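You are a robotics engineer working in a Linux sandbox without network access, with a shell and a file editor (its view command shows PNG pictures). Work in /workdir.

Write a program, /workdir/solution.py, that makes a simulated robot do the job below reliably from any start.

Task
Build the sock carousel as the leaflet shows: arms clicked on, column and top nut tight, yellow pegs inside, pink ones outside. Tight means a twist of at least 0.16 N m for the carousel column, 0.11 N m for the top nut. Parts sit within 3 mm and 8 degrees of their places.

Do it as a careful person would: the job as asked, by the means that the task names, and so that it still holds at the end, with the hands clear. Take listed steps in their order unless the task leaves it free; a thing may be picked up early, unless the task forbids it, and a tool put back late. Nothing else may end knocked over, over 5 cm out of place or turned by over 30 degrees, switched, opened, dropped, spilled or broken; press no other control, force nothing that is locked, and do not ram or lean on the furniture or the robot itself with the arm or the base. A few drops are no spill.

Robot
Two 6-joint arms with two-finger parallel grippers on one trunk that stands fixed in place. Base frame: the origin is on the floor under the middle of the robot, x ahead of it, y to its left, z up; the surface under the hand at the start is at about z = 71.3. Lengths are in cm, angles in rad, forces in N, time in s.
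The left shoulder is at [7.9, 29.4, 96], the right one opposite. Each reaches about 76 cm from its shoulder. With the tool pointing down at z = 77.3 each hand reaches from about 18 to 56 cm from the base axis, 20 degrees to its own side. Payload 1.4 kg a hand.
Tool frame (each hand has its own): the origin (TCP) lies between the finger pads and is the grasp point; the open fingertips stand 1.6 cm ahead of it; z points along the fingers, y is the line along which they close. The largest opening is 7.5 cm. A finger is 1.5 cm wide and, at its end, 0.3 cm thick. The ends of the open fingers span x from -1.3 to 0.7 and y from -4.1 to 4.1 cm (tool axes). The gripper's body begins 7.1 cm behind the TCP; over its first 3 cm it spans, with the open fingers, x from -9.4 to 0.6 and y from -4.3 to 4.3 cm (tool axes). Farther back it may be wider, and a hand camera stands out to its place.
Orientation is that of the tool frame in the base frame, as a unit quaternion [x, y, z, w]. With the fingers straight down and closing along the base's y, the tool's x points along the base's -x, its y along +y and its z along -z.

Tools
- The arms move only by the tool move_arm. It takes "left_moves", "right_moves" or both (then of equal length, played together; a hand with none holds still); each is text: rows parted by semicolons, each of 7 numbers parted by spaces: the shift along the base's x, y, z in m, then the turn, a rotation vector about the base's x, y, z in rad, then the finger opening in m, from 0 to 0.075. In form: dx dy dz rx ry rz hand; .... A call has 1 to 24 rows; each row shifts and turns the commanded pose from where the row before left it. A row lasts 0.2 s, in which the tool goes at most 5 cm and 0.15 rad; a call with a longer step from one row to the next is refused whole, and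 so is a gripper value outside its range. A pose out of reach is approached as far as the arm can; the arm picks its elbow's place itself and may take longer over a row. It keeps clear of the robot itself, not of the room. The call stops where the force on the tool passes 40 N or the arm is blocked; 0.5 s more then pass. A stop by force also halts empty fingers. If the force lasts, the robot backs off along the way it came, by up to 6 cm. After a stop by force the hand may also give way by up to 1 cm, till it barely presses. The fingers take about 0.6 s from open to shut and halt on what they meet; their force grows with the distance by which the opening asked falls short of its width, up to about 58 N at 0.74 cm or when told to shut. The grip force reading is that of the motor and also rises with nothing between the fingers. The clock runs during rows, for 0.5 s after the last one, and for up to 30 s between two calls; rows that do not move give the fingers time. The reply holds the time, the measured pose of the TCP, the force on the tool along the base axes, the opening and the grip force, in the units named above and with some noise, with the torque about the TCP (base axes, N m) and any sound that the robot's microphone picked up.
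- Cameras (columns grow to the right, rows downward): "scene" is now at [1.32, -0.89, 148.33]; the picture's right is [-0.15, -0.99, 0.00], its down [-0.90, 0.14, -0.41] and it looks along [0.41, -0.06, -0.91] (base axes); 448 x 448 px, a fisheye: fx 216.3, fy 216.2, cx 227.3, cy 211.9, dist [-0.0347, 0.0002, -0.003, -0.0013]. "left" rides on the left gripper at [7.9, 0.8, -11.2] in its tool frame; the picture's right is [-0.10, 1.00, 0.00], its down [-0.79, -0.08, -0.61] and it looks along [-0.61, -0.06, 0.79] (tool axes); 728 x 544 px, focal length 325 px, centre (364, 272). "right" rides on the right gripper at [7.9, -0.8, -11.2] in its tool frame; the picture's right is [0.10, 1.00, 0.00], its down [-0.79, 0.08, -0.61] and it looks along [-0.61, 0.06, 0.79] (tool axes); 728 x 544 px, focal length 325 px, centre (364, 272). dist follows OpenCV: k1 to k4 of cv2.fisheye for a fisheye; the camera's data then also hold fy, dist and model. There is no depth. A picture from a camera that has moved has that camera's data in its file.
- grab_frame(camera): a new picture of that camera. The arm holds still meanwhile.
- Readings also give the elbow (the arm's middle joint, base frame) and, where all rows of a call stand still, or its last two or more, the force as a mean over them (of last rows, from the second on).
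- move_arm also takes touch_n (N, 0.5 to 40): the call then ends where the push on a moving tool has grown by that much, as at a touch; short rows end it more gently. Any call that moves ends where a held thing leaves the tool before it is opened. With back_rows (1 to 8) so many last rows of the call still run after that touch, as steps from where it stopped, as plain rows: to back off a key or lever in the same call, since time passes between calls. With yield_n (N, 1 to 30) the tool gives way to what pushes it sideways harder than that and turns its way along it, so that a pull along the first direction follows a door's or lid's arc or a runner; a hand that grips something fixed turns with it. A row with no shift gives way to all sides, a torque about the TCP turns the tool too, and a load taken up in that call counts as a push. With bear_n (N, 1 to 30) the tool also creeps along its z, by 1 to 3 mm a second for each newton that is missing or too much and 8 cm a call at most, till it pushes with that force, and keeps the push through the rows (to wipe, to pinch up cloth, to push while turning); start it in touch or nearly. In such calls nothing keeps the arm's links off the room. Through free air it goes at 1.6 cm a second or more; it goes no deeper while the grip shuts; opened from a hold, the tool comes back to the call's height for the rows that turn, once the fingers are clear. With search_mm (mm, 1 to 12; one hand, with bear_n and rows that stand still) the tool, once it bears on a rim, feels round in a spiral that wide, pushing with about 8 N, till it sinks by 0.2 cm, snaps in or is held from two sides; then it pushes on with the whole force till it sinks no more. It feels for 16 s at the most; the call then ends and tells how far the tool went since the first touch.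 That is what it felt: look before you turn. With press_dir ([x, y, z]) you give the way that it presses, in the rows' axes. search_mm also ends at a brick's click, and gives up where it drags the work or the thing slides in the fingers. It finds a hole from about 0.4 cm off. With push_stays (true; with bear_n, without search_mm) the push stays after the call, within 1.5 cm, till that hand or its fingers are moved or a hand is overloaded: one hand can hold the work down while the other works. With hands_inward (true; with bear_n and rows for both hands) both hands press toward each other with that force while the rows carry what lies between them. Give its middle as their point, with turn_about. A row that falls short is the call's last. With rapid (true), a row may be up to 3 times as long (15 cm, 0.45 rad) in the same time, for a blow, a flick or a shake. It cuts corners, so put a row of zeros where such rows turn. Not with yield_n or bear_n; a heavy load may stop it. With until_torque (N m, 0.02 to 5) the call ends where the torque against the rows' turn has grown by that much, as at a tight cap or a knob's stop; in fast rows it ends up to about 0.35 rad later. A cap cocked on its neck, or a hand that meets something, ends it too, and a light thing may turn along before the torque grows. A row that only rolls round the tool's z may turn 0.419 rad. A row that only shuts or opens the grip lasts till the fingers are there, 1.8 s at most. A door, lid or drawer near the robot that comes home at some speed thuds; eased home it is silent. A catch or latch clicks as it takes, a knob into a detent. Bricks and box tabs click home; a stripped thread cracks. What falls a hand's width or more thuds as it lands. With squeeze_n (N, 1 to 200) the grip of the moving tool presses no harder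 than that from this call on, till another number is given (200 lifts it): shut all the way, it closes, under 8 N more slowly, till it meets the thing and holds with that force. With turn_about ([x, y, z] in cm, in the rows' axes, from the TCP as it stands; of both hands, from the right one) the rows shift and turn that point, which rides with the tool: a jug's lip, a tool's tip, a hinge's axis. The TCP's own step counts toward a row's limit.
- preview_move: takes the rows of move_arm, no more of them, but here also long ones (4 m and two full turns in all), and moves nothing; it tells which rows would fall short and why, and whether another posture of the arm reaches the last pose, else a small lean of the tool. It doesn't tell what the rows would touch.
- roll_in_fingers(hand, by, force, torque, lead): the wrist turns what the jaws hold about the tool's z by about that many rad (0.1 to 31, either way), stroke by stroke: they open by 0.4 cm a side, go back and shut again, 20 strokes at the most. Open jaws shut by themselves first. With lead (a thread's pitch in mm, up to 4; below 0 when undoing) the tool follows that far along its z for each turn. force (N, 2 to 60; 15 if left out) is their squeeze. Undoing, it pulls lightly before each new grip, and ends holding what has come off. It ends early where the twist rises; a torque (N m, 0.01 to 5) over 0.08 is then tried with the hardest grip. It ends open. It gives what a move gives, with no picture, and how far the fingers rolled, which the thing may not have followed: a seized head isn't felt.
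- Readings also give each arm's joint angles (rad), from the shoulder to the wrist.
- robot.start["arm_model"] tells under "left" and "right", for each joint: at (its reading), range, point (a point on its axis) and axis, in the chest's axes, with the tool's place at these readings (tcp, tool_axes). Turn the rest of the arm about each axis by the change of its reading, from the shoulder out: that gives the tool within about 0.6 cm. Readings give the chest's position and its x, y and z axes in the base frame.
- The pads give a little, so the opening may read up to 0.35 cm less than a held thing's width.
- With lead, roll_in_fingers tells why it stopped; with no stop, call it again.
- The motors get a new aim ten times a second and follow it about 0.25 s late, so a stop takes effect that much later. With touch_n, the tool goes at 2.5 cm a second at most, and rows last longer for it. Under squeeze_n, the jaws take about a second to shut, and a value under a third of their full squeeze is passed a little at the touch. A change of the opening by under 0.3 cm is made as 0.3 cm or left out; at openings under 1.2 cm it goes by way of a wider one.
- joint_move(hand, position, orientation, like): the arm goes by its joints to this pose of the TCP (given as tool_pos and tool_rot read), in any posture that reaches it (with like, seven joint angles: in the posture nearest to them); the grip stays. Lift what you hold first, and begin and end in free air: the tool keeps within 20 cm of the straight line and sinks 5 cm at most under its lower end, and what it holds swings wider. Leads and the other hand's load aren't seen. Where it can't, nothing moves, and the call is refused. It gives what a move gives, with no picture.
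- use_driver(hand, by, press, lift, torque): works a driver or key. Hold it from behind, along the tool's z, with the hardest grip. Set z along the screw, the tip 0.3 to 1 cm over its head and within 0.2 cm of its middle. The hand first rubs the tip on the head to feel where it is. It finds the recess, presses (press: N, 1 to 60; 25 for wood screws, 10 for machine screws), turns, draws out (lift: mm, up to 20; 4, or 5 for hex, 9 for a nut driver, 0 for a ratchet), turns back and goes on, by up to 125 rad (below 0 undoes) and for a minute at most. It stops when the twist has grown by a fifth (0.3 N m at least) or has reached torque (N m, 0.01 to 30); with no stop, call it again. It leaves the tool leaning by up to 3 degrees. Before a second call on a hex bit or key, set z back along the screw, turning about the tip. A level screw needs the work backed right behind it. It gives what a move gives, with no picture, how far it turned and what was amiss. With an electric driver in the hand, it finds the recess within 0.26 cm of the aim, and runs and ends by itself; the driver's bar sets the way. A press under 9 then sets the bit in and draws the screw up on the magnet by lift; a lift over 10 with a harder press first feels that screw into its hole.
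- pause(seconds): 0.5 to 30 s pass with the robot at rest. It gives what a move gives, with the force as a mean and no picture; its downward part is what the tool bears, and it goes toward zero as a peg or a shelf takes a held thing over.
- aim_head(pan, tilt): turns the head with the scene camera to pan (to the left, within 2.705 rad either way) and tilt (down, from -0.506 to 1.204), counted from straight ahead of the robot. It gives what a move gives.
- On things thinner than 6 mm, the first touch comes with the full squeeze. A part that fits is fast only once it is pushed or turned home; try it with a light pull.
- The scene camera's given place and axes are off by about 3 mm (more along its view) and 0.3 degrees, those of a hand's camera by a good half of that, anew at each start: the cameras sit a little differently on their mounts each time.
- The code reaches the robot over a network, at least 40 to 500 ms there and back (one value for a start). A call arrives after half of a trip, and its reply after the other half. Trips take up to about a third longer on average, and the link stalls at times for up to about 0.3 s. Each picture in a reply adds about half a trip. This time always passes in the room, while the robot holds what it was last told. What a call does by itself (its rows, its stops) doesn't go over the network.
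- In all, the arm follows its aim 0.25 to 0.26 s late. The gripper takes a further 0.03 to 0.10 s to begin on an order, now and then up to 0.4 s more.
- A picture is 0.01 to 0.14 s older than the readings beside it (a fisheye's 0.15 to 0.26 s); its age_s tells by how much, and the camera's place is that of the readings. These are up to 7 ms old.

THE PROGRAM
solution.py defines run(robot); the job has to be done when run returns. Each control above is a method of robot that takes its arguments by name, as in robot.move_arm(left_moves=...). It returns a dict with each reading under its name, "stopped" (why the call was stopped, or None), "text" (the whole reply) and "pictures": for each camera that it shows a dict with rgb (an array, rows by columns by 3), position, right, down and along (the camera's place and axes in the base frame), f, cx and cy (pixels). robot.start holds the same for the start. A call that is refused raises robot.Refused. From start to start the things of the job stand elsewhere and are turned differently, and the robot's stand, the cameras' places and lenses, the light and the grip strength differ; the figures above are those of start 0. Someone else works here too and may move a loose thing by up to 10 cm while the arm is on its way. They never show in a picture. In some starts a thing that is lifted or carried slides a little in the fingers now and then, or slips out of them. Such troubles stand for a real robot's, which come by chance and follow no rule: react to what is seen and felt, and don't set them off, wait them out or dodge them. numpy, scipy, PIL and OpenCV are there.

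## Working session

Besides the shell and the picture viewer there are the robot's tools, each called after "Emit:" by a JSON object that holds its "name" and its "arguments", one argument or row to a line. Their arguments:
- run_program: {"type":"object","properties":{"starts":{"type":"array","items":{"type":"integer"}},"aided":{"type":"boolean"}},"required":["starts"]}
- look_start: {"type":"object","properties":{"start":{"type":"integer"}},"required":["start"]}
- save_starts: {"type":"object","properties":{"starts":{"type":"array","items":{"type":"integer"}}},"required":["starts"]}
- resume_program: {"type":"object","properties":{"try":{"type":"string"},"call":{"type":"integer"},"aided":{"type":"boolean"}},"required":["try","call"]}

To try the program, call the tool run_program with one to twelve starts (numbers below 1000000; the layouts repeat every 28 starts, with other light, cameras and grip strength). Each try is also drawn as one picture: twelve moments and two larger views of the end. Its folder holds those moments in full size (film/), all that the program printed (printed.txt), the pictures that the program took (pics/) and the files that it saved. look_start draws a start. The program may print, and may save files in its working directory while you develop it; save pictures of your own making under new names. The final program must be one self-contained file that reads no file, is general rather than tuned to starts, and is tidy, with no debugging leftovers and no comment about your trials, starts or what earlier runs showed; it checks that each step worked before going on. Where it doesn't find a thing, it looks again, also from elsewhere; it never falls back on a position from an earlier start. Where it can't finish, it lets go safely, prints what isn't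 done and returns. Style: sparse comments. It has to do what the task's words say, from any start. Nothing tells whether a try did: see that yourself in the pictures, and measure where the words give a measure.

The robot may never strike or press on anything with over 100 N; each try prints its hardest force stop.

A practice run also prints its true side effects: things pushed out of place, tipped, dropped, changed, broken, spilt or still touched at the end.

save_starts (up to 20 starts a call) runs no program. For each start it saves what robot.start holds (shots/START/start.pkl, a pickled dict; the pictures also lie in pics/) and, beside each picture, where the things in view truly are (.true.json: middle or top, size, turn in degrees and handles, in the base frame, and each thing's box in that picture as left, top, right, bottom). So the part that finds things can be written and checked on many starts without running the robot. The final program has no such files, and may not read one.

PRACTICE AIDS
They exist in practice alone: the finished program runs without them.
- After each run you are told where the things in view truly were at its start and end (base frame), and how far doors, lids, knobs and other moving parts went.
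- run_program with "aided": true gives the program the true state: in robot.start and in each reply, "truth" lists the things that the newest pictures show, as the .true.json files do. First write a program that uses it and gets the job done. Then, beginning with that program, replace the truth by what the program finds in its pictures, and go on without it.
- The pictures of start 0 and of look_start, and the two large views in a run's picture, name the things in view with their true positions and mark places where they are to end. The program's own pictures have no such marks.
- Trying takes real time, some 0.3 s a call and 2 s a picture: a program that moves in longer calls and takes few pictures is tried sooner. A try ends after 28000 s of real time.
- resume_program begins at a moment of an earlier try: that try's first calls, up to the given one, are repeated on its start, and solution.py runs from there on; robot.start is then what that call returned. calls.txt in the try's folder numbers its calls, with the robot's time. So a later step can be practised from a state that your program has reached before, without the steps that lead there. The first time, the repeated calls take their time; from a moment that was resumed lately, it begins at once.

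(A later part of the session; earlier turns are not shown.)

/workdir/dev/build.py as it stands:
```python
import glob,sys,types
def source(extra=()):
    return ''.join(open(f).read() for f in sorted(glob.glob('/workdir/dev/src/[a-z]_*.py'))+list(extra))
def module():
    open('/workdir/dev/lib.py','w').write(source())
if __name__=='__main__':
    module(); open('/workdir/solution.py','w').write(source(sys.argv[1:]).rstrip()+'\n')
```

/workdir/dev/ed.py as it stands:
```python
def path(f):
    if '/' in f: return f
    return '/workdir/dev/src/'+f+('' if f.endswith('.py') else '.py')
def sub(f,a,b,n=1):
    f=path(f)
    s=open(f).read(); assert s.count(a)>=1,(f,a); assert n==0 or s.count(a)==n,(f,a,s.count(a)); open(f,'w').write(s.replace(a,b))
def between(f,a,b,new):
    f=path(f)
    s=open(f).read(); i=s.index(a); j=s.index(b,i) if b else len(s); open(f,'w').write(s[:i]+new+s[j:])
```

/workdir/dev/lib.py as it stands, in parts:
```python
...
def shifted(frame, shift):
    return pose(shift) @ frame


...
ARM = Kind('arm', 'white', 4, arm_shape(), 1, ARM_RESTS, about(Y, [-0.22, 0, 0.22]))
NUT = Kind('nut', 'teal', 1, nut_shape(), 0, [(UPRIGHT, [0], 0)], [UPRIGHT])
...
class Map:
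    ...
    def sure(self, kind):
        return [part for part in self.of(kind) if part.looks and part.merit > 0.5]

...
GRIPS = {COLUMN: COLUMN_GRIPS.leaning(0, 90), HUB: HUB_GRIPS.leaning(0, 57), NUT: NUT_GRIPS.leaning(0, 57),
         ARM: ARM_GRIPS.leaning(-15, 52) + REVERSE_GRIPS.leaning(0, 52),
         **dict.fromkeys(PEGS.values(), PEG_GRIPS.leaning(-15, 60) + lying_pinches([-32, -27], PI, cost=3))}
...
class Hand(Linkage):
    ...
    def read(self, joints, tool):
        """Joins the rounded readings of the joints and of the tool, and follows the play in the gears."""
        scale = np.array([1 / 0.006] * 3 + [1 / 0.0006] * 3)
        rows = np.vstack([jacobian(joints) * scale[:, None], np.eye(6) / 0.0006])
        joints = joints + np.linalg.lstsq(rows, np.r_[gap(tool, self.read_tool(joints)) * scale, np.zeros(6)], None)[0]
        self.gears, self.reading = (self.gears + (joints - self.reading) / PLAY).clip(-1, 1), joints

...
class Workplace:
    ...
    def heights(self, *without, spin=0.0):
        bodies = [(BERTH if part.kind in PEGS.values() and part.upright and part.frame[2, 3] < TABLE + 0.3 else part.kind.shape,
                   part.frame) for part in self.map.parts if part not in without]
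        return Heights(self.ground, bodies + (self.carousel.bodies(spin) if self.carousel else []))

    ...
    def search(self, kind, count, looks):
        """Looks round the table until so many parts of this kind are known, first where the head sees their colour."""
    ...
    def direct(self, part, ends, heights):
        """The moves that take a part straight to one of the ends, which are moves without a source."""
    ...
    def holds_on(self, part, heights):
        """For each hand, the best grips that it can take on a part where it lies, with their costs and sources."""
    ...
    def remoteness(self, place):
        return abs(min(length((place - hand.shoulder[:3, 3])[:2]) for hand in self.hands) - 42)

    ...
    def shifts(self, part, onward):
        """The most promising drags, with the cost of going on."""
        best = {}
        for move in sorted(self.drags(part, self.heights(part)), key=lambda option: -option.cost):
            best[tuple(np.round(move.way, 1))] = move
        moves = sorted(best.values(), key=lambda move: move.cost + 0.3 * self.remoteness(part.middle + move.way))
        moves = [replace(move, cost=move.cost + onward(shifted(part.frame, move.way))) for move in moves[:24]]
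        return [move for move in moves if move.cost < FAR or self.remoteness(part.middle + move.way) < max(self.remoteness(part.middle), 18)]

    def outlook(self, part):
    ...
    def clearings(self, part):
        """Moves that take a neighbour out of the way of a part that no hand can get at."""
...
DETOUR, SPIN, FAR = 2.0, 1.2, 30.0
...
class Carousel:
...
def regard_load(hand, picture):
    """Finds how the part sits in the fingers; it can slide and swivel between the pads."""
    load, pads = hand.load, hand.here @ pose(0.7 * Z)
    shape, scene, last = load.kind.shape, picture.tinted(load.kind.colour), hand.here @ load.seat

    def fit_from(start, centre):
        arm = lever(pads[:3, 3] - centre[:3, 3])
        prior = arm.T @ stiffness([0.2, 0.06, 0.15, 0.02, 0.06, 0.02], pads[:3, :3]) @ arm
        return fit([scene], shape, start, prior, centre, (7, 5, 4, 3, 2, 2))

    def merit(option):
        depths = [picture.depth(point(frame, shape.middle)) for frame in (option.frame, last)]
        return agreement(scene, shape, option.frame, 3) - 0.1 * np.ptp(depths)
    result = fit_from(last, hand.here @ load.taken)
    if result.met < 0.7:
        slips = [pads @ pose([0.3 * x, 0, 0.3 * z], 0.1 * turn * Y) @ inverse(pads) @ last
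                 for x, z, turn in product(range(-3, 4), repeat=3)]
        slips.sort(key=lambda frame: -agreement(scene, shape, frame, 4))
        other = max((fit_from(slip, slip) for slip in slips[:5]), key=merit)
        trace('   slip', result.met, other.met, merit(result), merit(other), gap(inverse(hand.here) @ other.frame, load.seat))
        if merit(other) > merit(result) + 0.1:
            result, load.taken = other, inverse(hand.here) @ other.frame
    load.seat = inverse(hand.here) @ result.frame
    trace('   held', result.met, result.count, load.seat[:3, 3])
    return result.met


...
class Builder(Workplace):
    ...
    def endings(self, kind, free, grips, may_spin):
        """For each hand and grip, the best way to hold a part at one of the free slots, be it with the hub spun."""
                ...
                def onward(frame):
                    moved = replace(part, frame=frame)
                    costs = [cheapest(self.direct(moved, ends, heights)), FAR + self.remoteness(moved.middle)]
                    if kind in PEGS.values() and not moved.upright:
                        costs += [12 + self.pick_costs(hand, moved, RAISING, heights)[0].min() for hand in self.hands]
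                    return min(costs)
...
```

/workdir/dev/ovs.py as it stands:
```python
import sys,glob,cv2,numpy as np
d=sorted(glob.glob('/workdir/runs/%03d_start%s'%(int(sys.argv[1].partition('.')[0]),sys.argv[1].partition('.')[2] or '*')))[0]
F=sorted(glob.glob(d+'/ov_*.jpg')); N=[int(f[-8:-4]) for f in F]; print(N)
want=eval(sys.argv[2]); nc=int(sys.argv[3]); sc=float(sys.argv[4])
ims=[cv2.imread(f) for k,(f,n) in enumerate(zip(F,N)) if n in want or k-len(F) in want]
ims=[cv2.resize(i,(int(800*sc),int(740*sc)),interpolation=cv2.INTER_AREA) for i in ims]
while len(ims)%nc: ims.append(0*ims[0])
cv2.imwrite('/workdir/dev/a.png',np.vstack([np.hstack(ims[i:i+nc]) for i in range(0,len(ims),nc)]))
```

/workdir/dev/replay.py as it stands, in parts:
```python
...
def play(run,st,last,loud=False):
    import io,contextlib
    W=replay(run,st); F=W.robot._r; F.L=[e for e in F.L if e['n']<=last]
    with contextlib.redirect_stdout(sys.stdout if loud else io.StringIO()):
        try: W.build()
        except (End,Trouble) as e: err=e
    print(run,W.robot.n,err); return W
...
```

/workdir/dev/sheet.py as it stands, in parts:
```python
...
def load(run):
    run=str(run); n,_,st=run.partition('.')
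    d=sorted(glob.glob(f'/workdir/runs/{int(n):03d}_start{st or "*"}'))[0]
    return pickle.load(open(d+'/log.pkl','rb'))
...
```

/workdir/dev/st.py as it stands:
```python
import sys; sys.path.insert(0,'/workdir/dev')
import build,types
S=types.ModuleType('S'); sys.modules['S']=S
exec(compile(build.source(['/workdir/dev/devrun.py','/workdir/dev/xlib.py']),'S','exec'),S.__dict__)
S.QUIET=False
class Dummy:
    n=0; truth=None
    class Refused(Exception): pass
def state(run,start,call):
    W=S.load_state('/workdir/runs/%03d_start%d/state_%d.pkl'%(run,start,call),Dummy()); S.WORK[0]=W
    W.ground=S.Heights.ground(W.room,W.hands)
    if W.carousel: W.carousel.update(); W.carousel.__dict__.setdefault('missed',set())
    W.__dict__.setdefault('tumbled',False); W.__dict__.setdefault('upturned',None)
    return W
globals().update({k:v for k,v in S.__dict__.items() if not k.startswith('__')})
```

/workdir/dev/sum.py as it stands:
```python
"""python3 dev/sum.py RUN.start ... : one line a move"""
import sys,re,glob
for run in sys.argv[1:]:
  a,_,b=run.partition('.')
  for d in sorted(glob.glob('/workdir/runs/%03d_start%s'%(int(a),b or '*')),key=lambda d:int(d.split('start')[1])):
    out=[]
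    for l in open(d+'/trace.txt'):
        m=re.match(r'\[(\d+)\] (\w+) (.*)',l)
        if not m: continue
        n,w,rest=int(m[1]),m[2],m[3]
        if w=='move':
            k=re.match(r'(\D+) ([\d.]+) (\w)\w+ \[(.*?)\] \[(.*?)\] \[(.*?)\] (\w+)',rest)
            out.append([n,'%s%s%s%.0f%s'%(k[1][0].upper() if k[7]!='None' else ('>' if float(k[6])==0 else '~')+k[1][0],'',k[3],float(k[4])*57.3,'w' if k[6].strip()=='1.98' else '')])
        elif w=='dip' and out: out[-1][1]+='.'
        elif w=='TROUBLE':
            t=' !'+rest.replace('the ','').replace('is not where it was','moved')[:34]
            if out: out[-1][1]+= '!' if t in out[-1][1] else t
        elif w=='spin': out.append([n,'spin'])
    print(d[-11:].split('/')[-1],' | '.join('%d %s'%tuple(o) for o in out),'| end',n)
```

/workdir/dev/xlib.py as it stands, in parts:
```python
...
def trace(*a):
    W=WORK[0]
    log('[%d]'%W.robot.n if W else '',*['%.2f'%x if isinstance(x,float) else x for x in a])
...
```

```bash
cd /workdir && cat > /tmp/t.py <<'E'
from st import *
W=state(67,81,448)
part=W.map.sure(NUT)[0]; h=W.heights(part)
ends=W.endings(NUT,[0],GRIPS[NUT],False)
print([(e.hand.name,e.grip.leans.round(2),round(e.cost,1)) for e in ends])
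print('direct',[(m.hand.name,m.grip.leans,m.cost) for m in W.direct(part,ends,h)])
print('holds',[(a.name,g.leans,c) for a,g,c,_ in W.holds_on(part,h)])
for p in W.map.parts: print(p.kind.name,p.middle)
m=W.clearings(part); print([(x.part.kind.name,x.part.middle,round(x.cost,1)) for x in sorted(m,key=lambda x:x.cost)[:3]])
E
dev/py /tmp/t.py 2>&1 | cut -c1-400; cat > /tmp/dr.py <<'E'
import re,glob
for f in sorted(glob.glob('runs/06[2-7]_start*/trace.txt')):
    L=open(f).read().split('\n')
    for i,l in enumerate(L):
        if re.search(r'move .* \[0\.\] None',l):
            nx=[x for x in L[i+1:i+6]]
            to=[x for x in nx if 'drag to' in x]; dg=[x for x in nx if 'dragged' in x]
            if to and dg:
                print(f[5:16],re.sub(r'\s+',' ',l.replace('[0.] None','')),'way',re.findall(r'\[[^\]]*\]',to[0])[-1],'->',(re.findall(r'\(\[[^\]]*\]',dg[0]) or [''])[0])
E
python3 /tmp/dr.py | cut -c1-170
```

```text
[('left', array([0.]), np.float64(1.2)), ('left', array([0.17]), np.float64(1.1)), ('left', array([0.35]), np.float64(0.8)), ('left', array([0.52]), np.float64(0.9)), ('left', array([0.7]), np.float64(1.4)), ('left', array([0.8]), np.float64(0.9)), ('left', array([0.91]), np.float64(1.7)), ('left', array([0.99]), np.float64(2.1)), ('right', array([0.52]), np.float64(1.5)), ('right', array([0.7]), 
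direct []
holds []
yellow peg [47.98 17.09 76.66]
yellow peg [42.04 -3.63 76.64]
yellow peg [ 36.56 -15.18  76.64]
pink peg [ 49.63 -20.55  76.65]
pink peg [61.41 -9.82 76.65]
yellow peg [ 58.36 -17.33  76.65]
peg block [47.06 -8.68 75.2 ]
nut [67.81  5.09 75.  ]
pink peg [54.13  2.22 76.64]
pink peg [61.66  1.16 76.65]
[0] clearings 2.00 32.90
[('pink peg', array([61.66,  1.16, 76.65]), np.float64(6.4)), ('pink peg', array([61.66,  1.16, 76.65]), np.float64(6.6)), ('pink peg', array([61.66,  1.16, 76.65]), np.float64(6.8))]
062_start48 [43] move arm 62.75 right [0.99] [0.49] [72.69 -1.82 74.51] way [-3.06  2.57  0.  ] -> ([78.3, 0.5, 74.5]
063_start55 [123] move arm 10.45 left [0.] [0.] [28.45 7.82 74.9 ] way [ 3.76 -1.37  0.  ] -> ([29.0, 8.7, 74.9]
063_start55 [350] move arm 15.89 left [0.] [0.] [28.01 11.27 74.9 ] way [-2.   -3.46  0.  ] -> ([25.3, 9.6, 74.9]
063_start55 [390] move arm 13.78 left [0.] [0.] [25.87 9.54 74.9 ] way [4. 0. 0.] -> ([27.4, 10.7, 74.9]
063_start55 [425] move arm 15.78 left [0.] [0.] [27.63 10.97 74.91] way [-2.   -3.46  0.  ] -> ([25.4, 9.1, 74.9]
063_start55 [443] move arm 14.64 left [0.] [0.] [25.75 9.04 74.86] way [3.76 1.37 0.  ] -> ([27.9, 10.6, 74.9]
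063_start55 [454] move arm 13.75 left [0.] [0.] [29. 9.37 74.86] way [-2.   -3.46  0.  ] -> ([26.1, 9.3, 74.9]
065_start63 [635] move nut 6.30 right [0.91] [0.41] [71.55 -8.04 74.99] way [-3.  -5.2  0. ] -> ([69.5, -13.2, 75.0]
065_start68 [634] move yellow peg 22.79 right [1.13] [0.64] [71.7 3.77 76.65] way [-4.6  -3.86  0.  ] -> ([72.0, 3.3, 74.6]
065_start68 [645] move yellow peg 70.03 right [1.13] [0.64] [72.09 3.32 74.55] way [-1.69 -0.62  0.  ] -> ([69.8, 2.8, 74.6]
065_start68 [652] move yellow peg 28.99 right [1.13] [0.64] [69.57 3.1 74.54] way [-0.9  -1.56  0.  ] -> ([68.5, 1.0, 74.6]
065_start68 [681] move yellow peg 40.68 right [0.26] [0.03] [41.44 -3.42 74.52] way [-1.69 -0.62  0.  ] -> ([39.5, -4.2, 74.6]
065_start75 [389] move nut 64.77 right [0.99] [0.49] [73.6 -2.15 74.99] way [-1.5 -2.6  0. ] -> ([72.5, -3.3, 75.0]
065_start75 [398] move nut 7.22 right [0.91] [0.41] [72.58 -3.6 75. ] way [-3.  -5.2  0. ] -> ([70.0, -7.9, 75.0]
066_start56 [207] move hub 68.14 left [0.91] [0.41] [74.5 6.21 75.05] way [-1.69  0.62  0.  ] -> ([72.3, 7.6, 75.1]
066_start56 [239] move hub 7.20 left [0.91] [0.41] [72.15 7.17 75.05] way [-8.46 -3.08  0.  ] -> ([63.8, 5.2, 75.1]
066_start59 [487] move arm 6.35 right [0.26] [0.03] [ 49.77 -24.05 74.5 ] way [-2.   -3.46  0.  ] -> 
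066_start60 [290] move arm 12.75 right [0.8] [0.32] [70.01 -3.99 74.51] way [-1.5 -2.6  0. ] -> ([69.2, -6.0, 74.5]
066_start76 [288] move arm 61.96 right [0.99] [0.49] [72.12 -1.46 74.5 ] way [-3.06  2.57  0.  ] -> ([72.1, -1.7, 74.5]
066_start76 [302] move arm 71.82 right [0.91] [0.41] [72.19 -1.19 74.5 ] way [ 1.74 -9.85  0.  ] -> ([74.0, -3.8, 74.5]
066_start76 [311] move arm 66.68 right [0.91] [0.41] [74.2 -3.59 74.5 ] way [ 1.74 -9.85  0.  ] -> ([74.2, -4.0, 74.5]
066_start76 [318] move arm 67.66 right [0.91] [0.41] [74.44 -3.79 74.5 ] way [ 1.74 -9.85  0.  ] -> ([74.2, -4.0, 74.5]
066_start76 [325] move arm 68.51 right [0.91] [0.41] [74.49 -3.79 74.5 ] way [ 1.74 -9.85  0.  ] -> ([74.2, -4.0, 74.5]
066_start76 [334] move arm 69.46 right [0.91] [0.41] [74.5 -3.75 74.5 ] way [ 1.74 -9.85  0.  ] -> ([74.2, -4.0, 74.5]
066_start76 [344] move arm 71.35 right [0.99] [0.49] [74.46 -3.82 74.5 ] way [ 1.74 -9.85  0.  ] -> ([74.2, -4.0, 74.5]
066_start76 [354] move arm 73.50 right [0.91] [0.41] [74.5 -3.76 74.5 ] way [ 1.74 -9.85  0.  ] -> ([74.2, -4.0, 74.5]
066_start76 [363] move arm 75.16 right [0.91] [0.41] [74.44 -3.66 74.5 ] way [ 1.74 -9.85  0.  ] -> ([74.2, -4.0, 74.5]
066_start76 [370] move arm 76.03 right [0.91] [0.41] [74.46 -3.63 74.5 ] way [ 1.74 -9.85  0.  ] -> ([74.2, -4.0, 74.5]
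066_start76 [380] move arm 75.73 right [0.91] [0.41] [74.46 -3.74 74.5 ] way [ 1.74 -9.85  0.  ] -> ([74.2, -4.0, 74.5]
066_start76 [388] move arm 77.13 right [0.91] [0.41] [74.43 -3.66 74.5 ] way [ 1.74 -9.85  0.  ] -> ([74.2, -4.0, 74.5]
066_start76 [395] move arm 80.63 right [0.91] [0.41] [74.44 -3.62 74.5 ] way [ 1.74 -9.85  0.  ] -> ([74.2, -4.0, 74.5]
066_start76 [405] move arm 80.78 right [0.99] [0.49] [74.45 -3.79 74.5 ] way [ 1.74 -9.85  0.  ] -> ([74.2, -4.0, 74.5]
066_start76 [413] move arm 81.05 right [0.91] [0.41] [74.37 -3.59 74.5 ] way [ 1.74 -9.85  0.  ] -> ([74.2, -4.0, 74.5]
066_start76 [422] move arm 82.30 right [0.91] [0.41] [74.44 -3.65 74.5 ] way [ 1.74 -9.85  0.  ] -> ([74.2, -4.0, 74.5]
066_start80 [400] move nut 10.18 left [0.99] [0.49] [71.26 13.34 75. ] way [-3.  -5.2  0. ] -> ([68.5, 9.5, 75.0]
066_start81 [544] move nut 9.36 left [0.8] [0.32] [67.74 5.1 75. ] way [ 2.82 -1.03  0.  ] -> ([70.6, 3.9, 75.0]
066_start82 [342] move arm 48.68 right [0.7] [0.24] [ 66.29 -15.9 74.51] way [-6.58 -2.39  0.  ] -> ([60.8, -18.2, 74.5]
066_start82 [352] move arm 7.83 right [0.52] [0.14] [ 60.77 -18.04 74.49] way [-3.06 -2.57  0.  ] -> ([58.4, -20.1, 74.5]
066_start82 [424] move nut 6.41 right [0.99] [0.49] [71.97 -3.57 74.99] way [-3.  -5.2  0. ] -> ([69.7, -8.5, 75.0]
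067_start60 [340] move arm 12.72 right [0.91] [0.41] [70.1 -3.96 74.51] way [-1.41 -2.65  0.  ] -> ([69.3, -6.2, 74.5]
067_start62 [779] move nut 10.85 left [0.8] [0.32] [68.27 3.48 75. ] way [ 0.2  -2.99  0.  ] -> ([69.0, 2.1, 75.0]
067_start62 [800] move nut 7.70 right [0.99] [0.49] [69.8 1.85 75.02] way [-2.79 -1.1   0.  ] -> ([66.9, 1.0, 75.0]
067_start62 [1066] move yellow peg 26.72 left [0.7] [0.24] [55.73 4.14 74.59] way [0.31 1.77 0.  ] -> ([55.3, 4.4, 74.6]
067_start62 [1077] move yellow peg 25.10 left [0.52] [0.14] [55.73 4.32 74.61] way [-0.33  1.77  0.  ] -> ([55.3, 5.9, 74.6]
067_start66 [395] move arm 9.32 left [0.52] [0.14] [ 20.98 -10.34 74.5 ] way [ 2.08 -5.63  0.  ] -> ([21.8, -15.3, 74.5]
067_start66 [405] move arm 6.77 left [0.8] [0.32] [ 22.22 -15.36 74.5 ] way [ 3.84 -1.13  0.  ] -> ([24.4, -15.9, 74.5]
067_start67 [280] move hub 6.30 right [0.91] [0.41] [70.76 -3.83 75.05] way [-8.38 -3.29  0.  ] -> ([62.3, -7.1, 75.1]
067_start72 [396] move nut 64.08 right [0.99] [0.49] [74.68 -7.57 75. ] way [-0.1 -6.   0. ] -> ([73.8, -10.8, 75.0]
067_start72 [404] move nut 7.11 right [0.99] [0.49] [ 74.78 -10.89 75. ] way [-2.25 -5.56  0.  ] -> ([71.1, -15.0, 75.0]
067_start76 [320] move arm 63.20 right [0.99] [0.49] [72.31 -1.47 74.49] way [-1.6   3.67  0.  ] -> ([71.4, 1.1, 74.5]
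067_start76 [354] move arm 62.06 right [0.99] [0.49] [71.5 1.56 74.5 ] way [-1.54  3.69  0.  ] -> ([70.7, 4.1, 74.5]
067_start76 [408] move arm 62.37 left [0.91] [0.41] [71.1 4.24 74.5 ] way [-5.64 -2.04  0.  ] -> ([65.3, 2.7, 74.5]
067_start76 [416] move arm 7.42 left [0.91] [0.41] [65.51 2.64 74.49] way [-3.99 -0.34  0.  ] -> ([62.6, 2.3, 74.5]
067_start81 [448] move nut 8.98 left [0.8] [0.32] [67.81 5.09 75. ] way [ 2.72 -1.27  0.  ] -> ([70.3, 4.2, 75.0]
067_start81 [457] move nut 11.22 left [0.91] [0.41] [70.07 3.87 75. ] way [1.12 0.42 0.  ] -> ([73.4, 3.9, 75.0]
067_start81 [481] move nut 61.47 right [0.99] [0.49] [73.12 3.58 75. ] way [-2.06  5.63  0.  ] -> ([73.4, 3.9, 75.0]
067_start81 [492] move nut 62.75 right [0.99] [0.49] [73.73 3.91 75. ] way [-3.31  5.    0.  ] -> ([72.8, 6.7, 75.0]
067_start81 [502] move nut 66.45 left [0.91] [0.41] [72.77 7.26 74.99] way [-1.12  0.42  0.  ] -> ([71.6, 7.2, 75.0]
067_start81 [514] move nut 61.06 right [0.99] [0.49] [71.44 7.64 74.99] way [-1.24  2.73  0.  ] -> ([71.8, 8.1, 75.0]
067_start81 [563] move nut 62.01 right [0.99] [0.49] [72.03 7.99 75. ] way [-0.99  2.83  0.  ] -> ([71.8, 8.5, 75.0]
067_start81 [642] move nut 65.48 left [0.91] [0.41] [72.48 8.29 75.01] way [-1.07  0.55  0.  ] -> ([70.6, 9.1, 75.0]
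067_start81 [653] move nut 63.06 left [0.99] [0.49] [71.14 8.93 75.01] way [-1.14 -0.37  0.  ] -> ([69.2, 9.2, 75.0]
067_start81 [676] move nut 11.66 left [0.99] [0.49] [69.72 8.98 75.01] way [-2.81 -5.3   0.  ] -> ([67.2, 5.8, 75.0]
```

```bash
cd /workdir && cat > /tmp/e.py <<'E'
from ed import *
sub('g_job','''        moves = [replace(move, cost=move.cost + onward(shifted(part.frame, move.way))) for move in moves[:24]]
        return [move for move in moves if move.cost < FAR or self.remoteness(part.middle + move.way) < max(self.remoteness(part.middle), 18)]
''','''        for move in moves[:24]:
            cost = move.cost + onward(shifted(part.frame, move.way))
            recedes = self.remoteness(part.middle + move.way) > max(self.remoteness(part.middle), 18)
            if cost < FAR or not recedes:
                yield replace(move, cost=cost + FAR * recedes)
''')
sub('g_job','''"""The most promising drags, with the cost of going on."""''','''"""The most promising drags, with the cost of going on; toward the edge of reach only as a last resort."""''')
E
dev/py /tmp/e.py; awk -F'[][]' '$2>=300 && $2<=480' runs/067_start71/trace.txt | grep -v "borne\|   miss\|held" | cut -c1-200 | head -70
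```

```text
[300] push 6 [-0.5  0.3 10.9] 
[301] push 12 [ 1.4 -1.  19. ] snap
   [303] met 0.80/151 0.73/151 dz -0.06 spun [ 0.06  0.01 -0.02] [0.  0.  4.6] [(5.0, 2)] SKEW seen -1.0 true -1 ERR arm lean 20 along -0.18 prior -0.23 lat 0.05
[303] skew [-1.33  0.    0.    0.  ]
[303] seated [-2.   0.1  3.4] [([41.2, 23.3, 86.3], 4.0, 2, 85.7)]
   [307] met 0.83/90 0.89/233 dz -0.02 spun [-0.01  0.01  0.05] [0.  1.9 4.8] [(5.0, 2)] 
[307] inspect arm 0 0.04 met 0.95 122.00 colour 0.95 0.96
[307] unseen 0
[307] move arm 2.40 left [0.35] [0.96] [1.8] 2 [46.8   0.66 74.49]
[309] confirm arm 0.99 144.00 1.00 1.00 [-0.04  0.05  0.01  0.    0.    0.  ] [ 0.   -0.   -0.01]
[311] confirm arm 0.99 178.00 1.00 1.00 [-0.01 -0.08 -0.02  0.   -0.   -0.01] [ 0.01 -0.02 -0.02]
[312] pick miss [ 0.02 -0.12  0.01  0.   -0.   -0.  ]
   [316] met 0.80/56 0.91/132 dz 0.01 spun [-0.03  0.02  0.01] [0.3 1.5 4.8] [(5.0, 2)] SKEW seen 0.4 true 0 ERR arm lean 20 along -0.34 prior -0.29 lat 0.28
   [319] met 0.88/79 0.86/110 dz -0.01 spun [-0.02  0.03 -0.02] [-0.1  1.5  4.8] [(5.0, 2)] SKEW seen -0.0 true 0 ERR arm lean 20 along -0.40 prior -0.34 lat 0.30
   [325] met 0.80/88 0.86/141 dz 0.06 spun [-0.04  0.01 -0.02] [0.4 1.6 4.9] [(5.0, 2)] SKEW seen 2.5 true 3 ERR arm lean 20 along -0.33 prior -0.27 lat 0.26
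   [330] met 0.84/86 0.90/113 dz -0.00 spun [-0.06  0.02 -0.  ] [0.3 1.5 4.9] [(5.0, 2)] SKEW seen -0.9 true -1 ERR arm lean 20 along -0.35 prior -0.30 lat 0.31
[331] dip 0.16 [-4.3  0.4  5.6] [([29.6, 22.5, 87.5], -176.0, 3, 86.8)]
   [332] met 0.85/88 0.87/113 dz -0.01 spun [-0.1   0.01 -0.04] [ 0.6 -1.8  4.9] [(5.0, 1)] SKEW seen -0.9 true -1 ERR arm lean 20 along -0.33 prior -0.28 lat 0.28
[332] sunk -0.04 [-0.04 -0.    0.03] [-0.07  0.04  0.04]
   [334] met 0.85/78 0.90/112 dz -0.06 spun [-0.05  0.01  0.05] [0.4 1.9 4.8] [(5.0, 2)] SKEW seen -1.0 true -1 ERR arm lean 20 along -0.36 prior -0.29 lat 0.20
   [339] met 0.80/79 0.89/142 dz 0.02 spun [-0.04  0.    0.02] [0.3 1.8 4.8] [(5.0, 2)] SKEW seen 2.4 true 2 ERR arm lean 20 along -0.39 prior -0.33 lat 0.29
   [344] met 0.83/84 0.89/114 dz 0.00 spun [-0.04  0.    0.01] [0.3 1.8 5. ] [(5.0, 2)] SKEW seen 0.8 true 1 ERR arm lean 20 along -0.39 prior -0.33 lat 0.27
   [349] met 0.83/85 0.88/135 dz -0.05 spun [-0.04  0.01  0.03] [0.5 1.7 4.8] [(5.0, 2)] SKEW seen 2.3 true 2 ERR arm lean 20 along -0.35 prior -0.29 lat 0.24
   [352] met 0.76/84 0.91/133 dz 0.00 spun [-0.06  0.01 -0.02] [0.5 1.8 4.8] [(5.0, 2)] SKEW seen 1.4 true 1 ERR arm lean 20 along -0.30 prior -0.24 lat 0.28
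[353] dip 0.25 [-4.6  1.2  6. ] [([29.5, 22.4, 87.5], -174.0, 3, 86.7)]
   [354] met 0.73/77 0.95/135 dz -0.01 spun [-0.06 -0.   -0.  ] [ 0.4 -2.6  4.8] [(5.0, 2)] SKEW seen 1.3 true 1 ERR arm lean 20 along -0.35 prior -0.29 lat 0.34
[354] sunk -0.01 [-0.16 -0.01  0.11] [-0.24  0.04  0.01]
   [356] met 0.88/84 0.88/128 dz -0.06 spun [-0.03  0.02  0.04] [0.3 1.3 4.7] [(5.0, 2)] SKEW seen 1.3 true 1 ERR arm lean 20 along -0.39 prior -0.32 lat 0.21
   [362] met 0.71/65 0.92/139 dz -0.03 spun [-0.06  0.04  0.03] [0.1 1.  4.8] [(5.0, 2)] SKEW seen 1.6 true 1 ERR arm lean 20 along -0.40 prior -0.34 lat 0.26
   [367] met 0.82/87 0.91/114 dz 0.02 spun [-0.05  0.01 -0.01] [0.2 1.1 4.6] [(5.0, 2)] SKEW seen 0.3 true 0 ERR arm lean 20 along -0.35 prior -0.29 lat 0.21
[368] dip 0.10 [-3.4  1.6  7.7] [([29.8, 22.4, 87.5], -175.0, 2, 86.8)]
   [369] met 0.77/79 0.92/120 dz -0.05 spun [-0.09 -0.01 -0.02] [-0.2 -0.5  4.5] [(5.0, 0)] SKEW seen 0.3 true 0 ERR arm lean 20 along -0.36 prior -0.30 lat 0.30
[369] sunk -0.01 [ 0.04 -0.   -0.01] [0.08 0.02 0.01]
   [371] met 0.91/77 0.90/112 dz 0.00 spun [-0.05  0.01  0.03] [0.2 1.7 4.6] [(5.0, 2)] SKEW seen 0.2 true 0 ERR arm lean 20 along -0.33 prior -0.26 lat 0.23
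   [377] met 0.82/75 0.93/134 dz -0.01 spun [-0.01  0.01  0.03] [0.3 1.6 4.6] [(5.0, 2)] SKEW seen 0.9 true 1 ERR arm lean 20 along -0.32 prior -0.25 lat 0.30
   [380] met 0.78/75 0.89/127 dz 0.01 spun [-0.07  0.    0.  ] [0.2 1.2 4.6] [(5.0, 2)] SKEW seen 0.6 true 1 ERR arm lean 20 along -0.39 prior -0.32 lat 0.34
   [385] met 0.80/83 0.89/112 dz -0.01 spun [-0.05  0.01 -0.  ] [0.3 1.5 4.7] [(5.0, 2)] SKEW seen 0.3 true 0 ERR arm lean 20 along -0.38 prior -0.31 lat 0.31
[386] dip 0.16 [-3.9  2.   4.2] [([29.7, 22.4, 87.5], -175.0, 3, 86.8)]
   [387] met 0.84/82 0.93/116 dz -0.04 spun [-0.05  0.01 -0.03] [-0.1 -0.5  4.6] [(5.0, 0)] SKEW seen 0.4 true 0 ERR arm lean 20 along -0.39 prior -0.32 lat 0.22
[387] sunk -0.05 [-0.1  -0.01  0.07] [ 0.02 -0.06  0.05]
   [389] met 0.93/78 0.92/117 dz -0.01 spun [-0.03  0.02  0.  ] [0.4 1.2 4.8] [(5.0, 2)] SKEW seen 0.2 true 0 ERR arm lean 20 along -0.39 prior -0.32 lat 0.25
   [392] met 0.74/70 0.87/115 dz -0.02 spun [-0.05  0.01  0.01] [0.1 1.  4.6] [(5.0, 2)] SKEW seen -0.2 true 0 ERR arm lean 20 along -0.41 prior -0.35 lat 0.28
   [397] met 0.83/69 0.88/138 dz 0.03 spun [-0.06 -0.01 -0.01] [0.4 1.1 4.7] [(5.0, 2)] SKEW seen 2.0 true 2 ERR arm lean 20 along -0.35 prior -0.28 lat 0.24
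[398] dip 0.26 [-3.9  2.   8. ] [([29.5, 22.3, 87.5], -173.0, 3, 86.7)]
   [399] met 0.84/70 0.92/134 dz -0.04 spun [-0.06 -0.02  0.01] [ 0.5 -3.   4.7] [(4.0, 3)] SKEW seen 2.0 true 3 ERR arm lean 20 along -0.29 prior -0.22 lat 0.29
[399] sunk -0.02 [-0.14 -0.01  0.1 ] [-0.17 -0.    0.02]
   [401] met 0.80/80 0.91/138 dz -0.02 spun [-0.03 -0.    0.  ] [0.4 0.4 4.5] [(4.0, 1)] SKEW seen 2.0 true 3 ERR arm lean 20 along -0.38 prior -0.32 lat 0.23
   [406] met 0.73/63 0.92/136 dz 0.07 spun [-0.07  0.03 -0.03] [0.2 0.  4.6] [(4.0, 1)] SKEW seen 0.9 true 2 ERR arm lean 20 along -0.38 prior -0.32 lat 0.29
   [411] met 0.84/72 0.88/124 dz -0.01 spun [-0.04 -0.   -0.  ] [0.5 0.3 4.5] [(4.0, 1)] SKEW seen 0.6 true 1 ERR arm lean 20 along -0.36 prior -0.30 lat 0.23
[412] dip 0.10 [-3.2  0.6  7.5] [([29.7, 22.4, 87.5], -175.0, 3, 86.8)]
   [413] met 0.69/68 0.96/129 dz -0.01 spun [-0.08 -0.03 -0.03] [ 0.7 -2.   4.5] [(4.0, 2)] SKEW seen 0.5 true 1 ERR arm lean 20 along -0.33 prior -0.27 lat 0.35
[413] sunk -0.01 [-0.03  0.    0.03] [-0.02  0.02  0.01]
   [415] met 0.81/70 0.87/120 dz 0.02 spun [-0.02  0.   -0.02] [ 0.3 -0.2  4.5] [(4.0, 0)] SKEW seen 0.6 true 1 ERR arm lean 20 along -0.28 prior -0.22 lat 0.24
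   [420] met 0.75/69 0.83/114 dz 0.00 spun [-0.04  0.   -0.03] [ 0.4 -0.4  4.6] [(4.0, 0)] SKEW seen -1.6 true -1 ERR arm lean 20 along -0.34 prior -0.28 lat 0.20
   [423] met 0.75/72 0.91/118 dz 0.01 spun [-0.05 -0.01 -0.02] [ 0.4 -0.5  4.4] [(4.0, 0)] SKEW seen 0.4 true 1 ERR arm lean 20 along -0.38 prior -0.31 lat 0.23
   [425] met 0.75/71 0.92/121 dz -0.02 spun [-0.05 -0.   -0.01] [ 0.2 -0.6  4.5] [(4.0, 0)] SKEW seen 0.6 true 1 ERR arm lean 20 along -0.39 prior -0.33 lat 0.24
[426] dip -0.04 [-4.1  2.3  8.3] [([29.8, 22.4, 87.5], -175.0, 2, 86.8)]
   [427] met 0.73/69 0.92/128 dz -0.02 spun [-0.06  0.   -0.05] [ 0.1 -0.7  4.7] [(4.0, 0)] SKEW seen 0.4 true 1 ERR arm lean 20 along -0.21 prior -0.15 lat 0.24
[427] sunk 0.01 [ 0.13  0.   -0.07] [ 0.14  0.01 -0.01]
   [429] met 0.83/71 0.88/118 dz -0.03 spun [-0. -0. -0.] [ 0.1 -0.3  4.7] [(5.0, 0)] SKEW seen 0.5 true 0 ERR arm lean 20 along -0.42 prior -0.35 lat 0.20
   [434] met 0.77/78 0.90/136 dz -0.05 spun [-0.03  0.    0.  ] [ 0.4 -0.5  4.6] [(5.0, 0)] SKEW seen 1.9 true 2 ERR arm lean 20 along -0.38 prior -0.31 lat 0.22
   [439] met 0.72/76 0.89/133 dz -0.02 spun [-0.04  0.01 -0.  ] [ 0.5 -0.5  4.7] [(5.0, 0)] SKEW seen 1.5 true 1 ERR arm lean 20 along -0.38 prior -0.31 lat 0.23
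[440] dip 0.16 [-3.4  1.4  6.1] [([29.5, 22.3, 87.5], -174.0, 3, 86.7)]
   [441] met 0.80/73 0.82/133 dz -0.04 spun [-0.03 -0.    0.03] [ 0.5 -2.5  4.5] [(5.0, 4)] SKEW seen 1.7 true 1 ERR arm lean 20 along -0.36 prior -0.29 lat 0.28
[441] sunk 0.03 [-0.13 -0.04  0.09] [-0.2  -0.05 -0.03]
   [443] met 0.77/74 0.89/132 dz 0.01 spun [-0.06 -0.01  0.01] [0.2 0.8 4.8] [(4.0, 1)] SKEW seen 1.5 true 2 ERR arm lean 20 along -0.28 prior -0.21 lat 0.18
   [446] met 0.79/64 0.90/119 dz -0.02 spun [-0.08 -0.01  0.  ] [0.4 0.2 4.6] [(4.0, 1)] SKEW seen 0.3 true 1 ERR arm lean 20 along -0.42 prior -0.35 lat 0.24
   [448] met 0.78/76 0.91/113 dz 0.01 spun [-0.06  0.   -0.01] [0.3 0.3 4.5] [(4.0, 1)] SKEW seen -0.4 true 0 ERR arm lean 20 along -0.36 prior -0.30 lat 0.20
[449] dip 0.08 [-3.8  0.6  6.3] [([29.8, 22.5, 87.5], -176.0, 2, 86.8)]
   [450] met 0.76/71 0.96/120 dz -0.02 spun [-0.07  0.   -0.06] [-0.  -0.8  4.5] [(5.0, 0)] SKEW seen -0.4 true -1 ERR arm lean 20 along -0.36 prior -0.29 lat 0.33
```

```bash
cd /workdir && awk -F'[][]' '$2>=284 && $2<=335' runs/067_start71/trace.txt | grep  "held\|slip" | cut -c1-200; awk -F'[][]' '$2>=455 && $2<=510' runs/067_start71/trace.txt | grep -v "borne\|   miss" | cut -c1-200;  dev/py dev/ovs.py 67.71 "[292,330]" 2 1.1 >/dev/null
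```

```text
[289]    held 0.90 83.00 [-3.45  0.03  3.21]
[291]    held 0.90 83.00 [-3.43  0.03  3.19]
[294]    held 0.92 83.00 [-3.42  0.02  3.18]
[316]    held 0.79 192.00 [ 3.73 -0.06  0.72]
[319]    held 0.80 192.00 [ 3.74 -0.05  0.71]
[325]    held 0.79 192.00 [ 3.74 -0.05  0.72]
[330]    held 0.81 192.00 [ 3.74 -0.05  0.72]
[334]    held 0.80 192.00 [ 3.73 -0.04  0.71]
[458]    held 0.80 192.00 [ 3.73 -0.02  0.71]
   [458] met 0.82/84 0.89/105 dz -0.01 spun [-0.04  0.01 -0.03] [ 0.3 -0.3  4.4] [(5.0, 0)] SKEW seen -2.1 true -3 ERR arm lean 20 along -0.33 prior -0.27 lat 0.23
[460]    held 0.81 192.00 [ 3.73 -0.02  0.71]
   [460] met 0.82/88 0.89/113 dz 0.03 spun [-0.04  0.02 -0.05] [ 0.5 -0.4  4.7] [(5.0, 0)] SKEW seen 0.3 true 0 ERR arm lean 20 along -0.39 prior -0.33 lat 0.31
[461] dip 0.10 [-3.5  1.3  7.6] [([29.6, 22.4, 87.4], -175.0, 1, 86.8)]
   [462] met 0.83/77 0.93/110 dz -0.02 spun [-0.06 -0.   -0.04] [ 0.2 -1.   4.8] [(5.0, 1)] SKEW seen 0.2 true 0 ERR arm lean 20 along -0.26 prior -0.20 lat 0.26
[462] sunk -0.01 [-0.08 -0.05  0.06] [-0.08 -0.01  0.01]
[463] TROUBLE the arm does not go in 
[466]    held 0.80 192.00 [ 3.73 -0.02  0.71]
[470]    land 0.40 0.39 [ 0.5 -0.3  1.9]
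[471]    land 0.10 -0.05 [-3.4  2.8  1.7]
[472]    land -0.20 -0.07 [-4.1  2.4  2.5]
[473] set down [([36.4, 4.2, 74.5], 127.0, 0, 74.0), ([42.6, 5.8, 74.5], 120.0, 0, 74.0), ([49.4, 7.0, 74.5], -47.0, 0, 74.0)]
[477] move arm 2.41 left [0.17] [0.92] [1.8] 1 [42.03  5.8  74.5 ]
[479] confirm arm 0.99 140.00 0.99 1.00 [-0.07 -0.04 -0.09  0.    0.   -0.  ] [ 0.   -0.   -0.01]
[482] confirm arm 0.99 172.00 1.00 1.00 [ 0.06 -0.01  0.12 -0.    0.    0.  ] [-0.03  0.06  0.12]
[483] pick miss [-0.04 -0.   -0.    0.    0.    0.  ]
[487]    held 0.97 170.00 [ 3.09 -0.    1.31]
   [487] met 0.84/74 0.85/132 dz 0.06 spun [ 0.04 -0.   -0.03] [0.1 0.1 4.3] [(5.0, 0)] SKEW seen 0.2 true 0 ERR arm lean 10 along -0.07 prior -0.18 lat 0.09
[493]    held 0.98 170.00 [3.09 0.   1.31]
   [493] met 0.77/82 0.88/143 dz 0.03 spun [ 0.    0.01 -0.  ] [0.  0.  4.6] [(5.0, 0)] SKEW seen -3.7 true -4 ERR arm lean 10 along -0.06 prior -0.17 lat 0.07
[496]    held 0.98 170.00 [3.09 0.   1.31]
   [496] met 0.82/61 0.91/140 dz 0.00 spun [-0.02  0.    0.  ] [ 0.  -0.2  4.6] [(5.0, 0)] SKEW seen -0.6 true -1 ERR arm lean 10 along -0.07 prior -0.18 lat 0.08
[497] dip 0.77 [-2.6 -1.7  2.5] [([34.7, 28.9, 86.6], 94.0, 2, 86.1)]
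   [498] met 0.84/103 0.85/136 dz 0.00 spun [-0.05  0.01  0.01] [0.1 2.  7.1] [(7.0, 2)] SKEW seen -3.1 true -3 ERR arm lean 10 along -0.06 prior -0.17 lat 0.02
[498] sunk 0.75 [0.   0.03 0.04] [ 0.    0.06 -0.75]
[498] square [ 0.    0.    0.   -0.42 -0.23  3.13] [-2.6 -1.7  2.5]
   [501] met 0.78/99 0.88/136 dz 0.06 spun [-0.03  0.01 -0.03] [-0.2  1.  -1.1] [(-1.0, 1)] SKEW seen -1.3 true -1 ERR arm lean 10 along -0.06 prior -0.17 lat 0.06
[501] square [ 0.    0.    0.   -0.74  0.01  0.62] [-0.4 -0.1 -0.1]
[502] push 6 [-0.5 -0.3  9.7] 
[503] push 12 [ 0.5 -0.7 16.4] snap
   [505] met 0.82/101 0.91/134 dz 0.03 spun [-0.02  0.01 -0.02] [-0.9  0.8 -1.4] [(-1.0, 1)] SKEW seen -1.3 true -1 ERR arm lean 10 along -0.09 prior -0.20 lat 0.11
[505] skew [-1.33 -1.5   0.    0.  ]
[505] seated [ 0.5 -0.5  2.4] [([35.5, 28.9, 86.3], 88.0, 1, 85.7)]
   [509] met 0.74/86 0.93/327 dz 0.01 spun [-0.07 -0.1   0.12] [-1.6  3.3 -1.1] [(-1.0, 4)] 
[509] inspect arm 1 0.02 met 0.99 150.00 colour 0.94 0.96
[509] unseen 0
[509] move arm 2.98 left [0.] [0.] [1.8] 3 [48.8   6.94 74.49]
```

View /workdir/dev/a.png

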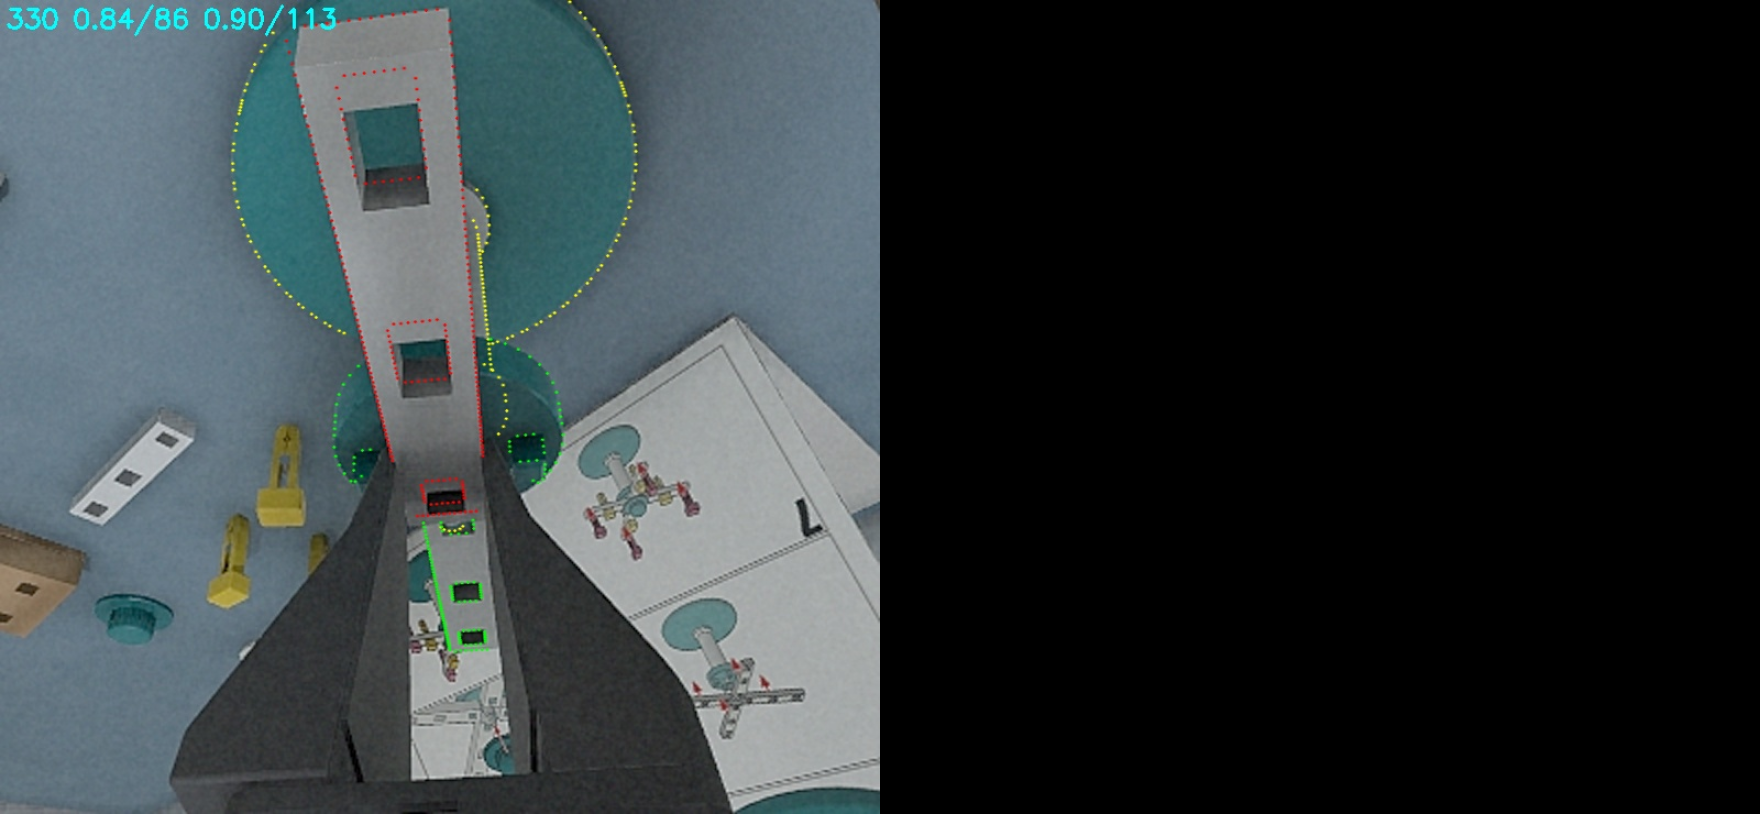

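```bash
cd /workdir && cat > /tmp/e.py <<'E'
from ed import *
sub('h_build','''    if result.met < 0.7:
        slips''','''    if result.met < (0.88 if load.kind is ARM else 0.7):
        slips''')
E
dev/py /tmp/e.py; dev/go; sed -n 1,200p dev/replay.py | grep -n "def \|^[A-Z]" ; cat > /tmp/t.py <<'E'
from replay import *
play('67.71',307,316,True)
E
dev/py /tmp/t.py 2>&1 | tail -8 | cut -c1-220
```

```text
5:QUIET=False
10:    def __init__(s,L,first=0): s.start=L['start']; s.L=[e for e in L['log'] if e['n']>first]; s.k=0
11:    def __getattr__(s,name):
12:        def f(**kw):
19:def undo(e):
23:def replay(run,path=None):
28:def at(run,path,call):
40:def tile(ims,nc,name='/workdir/dev/a.png'):
44:def masks(p):
48:def play(run,st,last,loud=False):
55:def texts(run,first,last):
[309] confirm arm 0.99 144.00 1.00 1.00 [-0.04  0.05  0.01  0.    0.    0.  ] [ 0.   -0.   -0.01]
[311] confirm arm 0.99 178.00 1.00 1.00 [-0.01 -0.08 -0.02  0.   -0.   -0.01] [ 0.01 -0.02 -0.02]
[312] pick miss [ 0.02 -0.12  0.01  0.   -0.   -0.  ]
[316]    slip 0.79 0.94 0.77 0.87 [-0.31 -0.05  0.1  -0.01 -0.   -0.01]
[316]    held 0.79 192.00 [ 3.73 -0.06  0.72]
   [316] met 0.80/56 0.91/132 dz 0.01 spun [-0.03  0.02  0.01] [0.3 1.5 4.8] [(5.0, 2)] SKEW seen 0.4 true 0 ERR arm lean 20 along -0.34 prior -0.29 lat 0.28
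[316]    miss [-18.15   7.34  -3.71  -0.07  -0.26  -6.02]
67.71 316 
```

```bash
cd /workdir && cat > /tmp/e.py <<'E'
from ed import *
sub('h_build','''    if result.met < (0.88 if load.kind is ARM else 0.7):
        slips''','''    good, gain = (0.88, 0.05) if load.kind is ARM else (0.7, 0.1)
    if result.met < good:
        slips''')
sub('h_build','if merit(other) > merit(result) + 0.1:','if merit(other) > merit(result) + gain:')
E
dev/py /tmp/e.py; dev/go; dev/py /tmp/t.py 2>&1 | tail -5 | cut -c1-220; python3 dev/sum.py 67.66; python3 dev/sum.py 67.60; awk -F'[][]' '$2>=366 && $2<=420' runs/067_start81/trace.txt | grep -v "borne\|   miss" | cut -c1-200
```

```text
[316]    slip 0.79 0.94 0.77 0.87 [-0.31 -0.05  0.1  -0.01 -0.   -0.01]
[316]    held 0.94 175.00 [ 3.36 -0.05  0.84]
   [316] met 0.78/65 0.91/130 dz 0.00 spun [-0.03  0.02  0.03] [0.2 1.6 4.8] [(5.0, 2)] SKEW seen 0.5 true 0 ERR arm lean 20 along -0.04 prior -0.04 lat 0.04
[316]    miss [-10.93   7.39  -3.74   0.05  -0.28  -6.08]
67.71 316 
067_start66 44 ~ar10 | 64 ~yr10 | 83 ~cl-50 | 107 Cr68. | 224 Hr30. | 253 Al20. | 282 Ar20. | 322 Al30 !arm is not held properly  | 336 Al30. | 372 ~yr0 | 395 >al30 | 405 >al46 | 413 Al10 !arm is not held properly  | 424 Al10. | 450 Nr40. | 561 Yr20. | 593 Yr30. | 621 Yr40. | 647 spin | 657 Yr20. | 688 Pr20. | 716 Pr20. | 749 Pr50. | 781 spin | 791 Pr10w.. | end 860
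067_start60 42 ~cl-70 | 67 Cr60. | 180 Hl20. | 222 Al0. | 259 Al10 !arm is not held properly  | 268 Al0. | 303 spin | 310 Al0. | 340 >ar52 | 352 spin | 362 Ar40... | 418 Nl30. | 532 Yl10. | 562 Yl20. | 592 Yr50. | 622 Yr40. | 654 Pl20. | 684 Pr20. | 713 spin | 723 Pr30.. | 767 spin | 777 spin | 784 Pr40. | end 828
   [370] met 0.22/14 0.95/326 dz 0.01 spun [ 0.24 -0.04  0.06] [ 0.4  0.2 47.9] [(-132.0, 0)] 
[370] move arm 3.81 right [0.7] [1.14] [1.8] 2 [34.53 -4.56 74.5 ]
[375] confirm arm 0.99 152.00 0.99 1.00 [-0.01  0.01 -0.    0.    0.   -0.  ] [ 0. -0. -0.]
[377] confirm arm 1.00 200.00 0.99 1.00 [-0.02  0.07 -0.04  0.    0.    0.  ] [ 0.08 -0.02 -0.04]
[378] pick miss [ 0.03  0.12  0.03  0.01 -0.   -0.  ]
[382]    held 0.98 209.00 [ 3.22 -0.02 -0.39]
   [382] met 0.76/79 0.93/249 dz 0.11 spun [ 0.02 -0.03  0.05] [ 0.2 -0.1 47.4] [(-132.0, 0)] SKEW seen 0.7 true 0 ERR arm lean 40 along -0.03 prior -0.08 lat 0.02
[388]    held 0.96 209.00 [ 3.22 -0.02 -0.39]
   [388] met 0.76/77 0.96/287 dz 0.13 spun [ 0.08 -0.01 -0.03] [ 0.1 -0.  47.6] [(-132.0, 0)] SKEW seen -0.9 true -1 ERR arm lean 40 along -0.05 prior -0.10 lat 0.05
[390]    held 0.97 209.00 [ 3.22 -0.02 -0.39]
   [390] met 0.76/74 0.94/292 dz 0.14 spun [ 0.07 -0.01 -0.03] [ 0.2 -0.1 47.7] [(-132.0, 0)] SKEW seen 0.2 true 0 ERR arm lean 40 along -0.10 prior -0.14 lat 0.04
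[391] dip 0.77 [-0.1 -1.   1.2] [([19.7, 17.1, 86.7], -132.0, 1, 86.1)]
   [392] met 0.57/84 0.93/285 dz -0.01 spun [-0.14 -0.06  0.1 ] [-1.1  0.2 47.9] [(-132.0, 1)] SKEW seen -0.1 true 0 ERR arm lean 40 along -0.04 prior -0.08 lat 0.08
[392] sunk 0.75 [-0.03 -0.04  0.02] [-0.04 -0.08 -0.75]
[392] square [0.   0.   0.   0.02 0.01 0.53] [-0.1 -1.   1.2]
[393] push 6 [-1.9 -0.4  8.5] 
[395] push 12 [-0.1 -1.3  2.6] 
[397] push 17 [0.4 0.6 3. ] 
[399] push 22 [-1.  -2.5  1.2] 
[401] push 27 [-0.1 -1.3  1.8] 
[403] push 32 [-0.9 -2.5  0.9] 
[404] TROUBLE the arm does not click 
[407]    held 0.98 209.00 [ 3.23 -0.03 -0.37]
[410]    land 0.31 0.35 [-0.5 -2.4  2.3]
[411]    land 0.01 0.11 [-2.3 -2.8  1.2]
[412]    land -0.29 -0.16 [-0.1  0.1  3.7]
[413]    land -0.59 -0.19 [-0.7 -1.4  5.9]
[414] set down [([34.5, 0.1, 74.5], -120.0, 0, 74.0)]
[418] move arm 2.85 left [-0.26] [0.03] [1.8] 2 [34.08  0.01 74.5 ]
```

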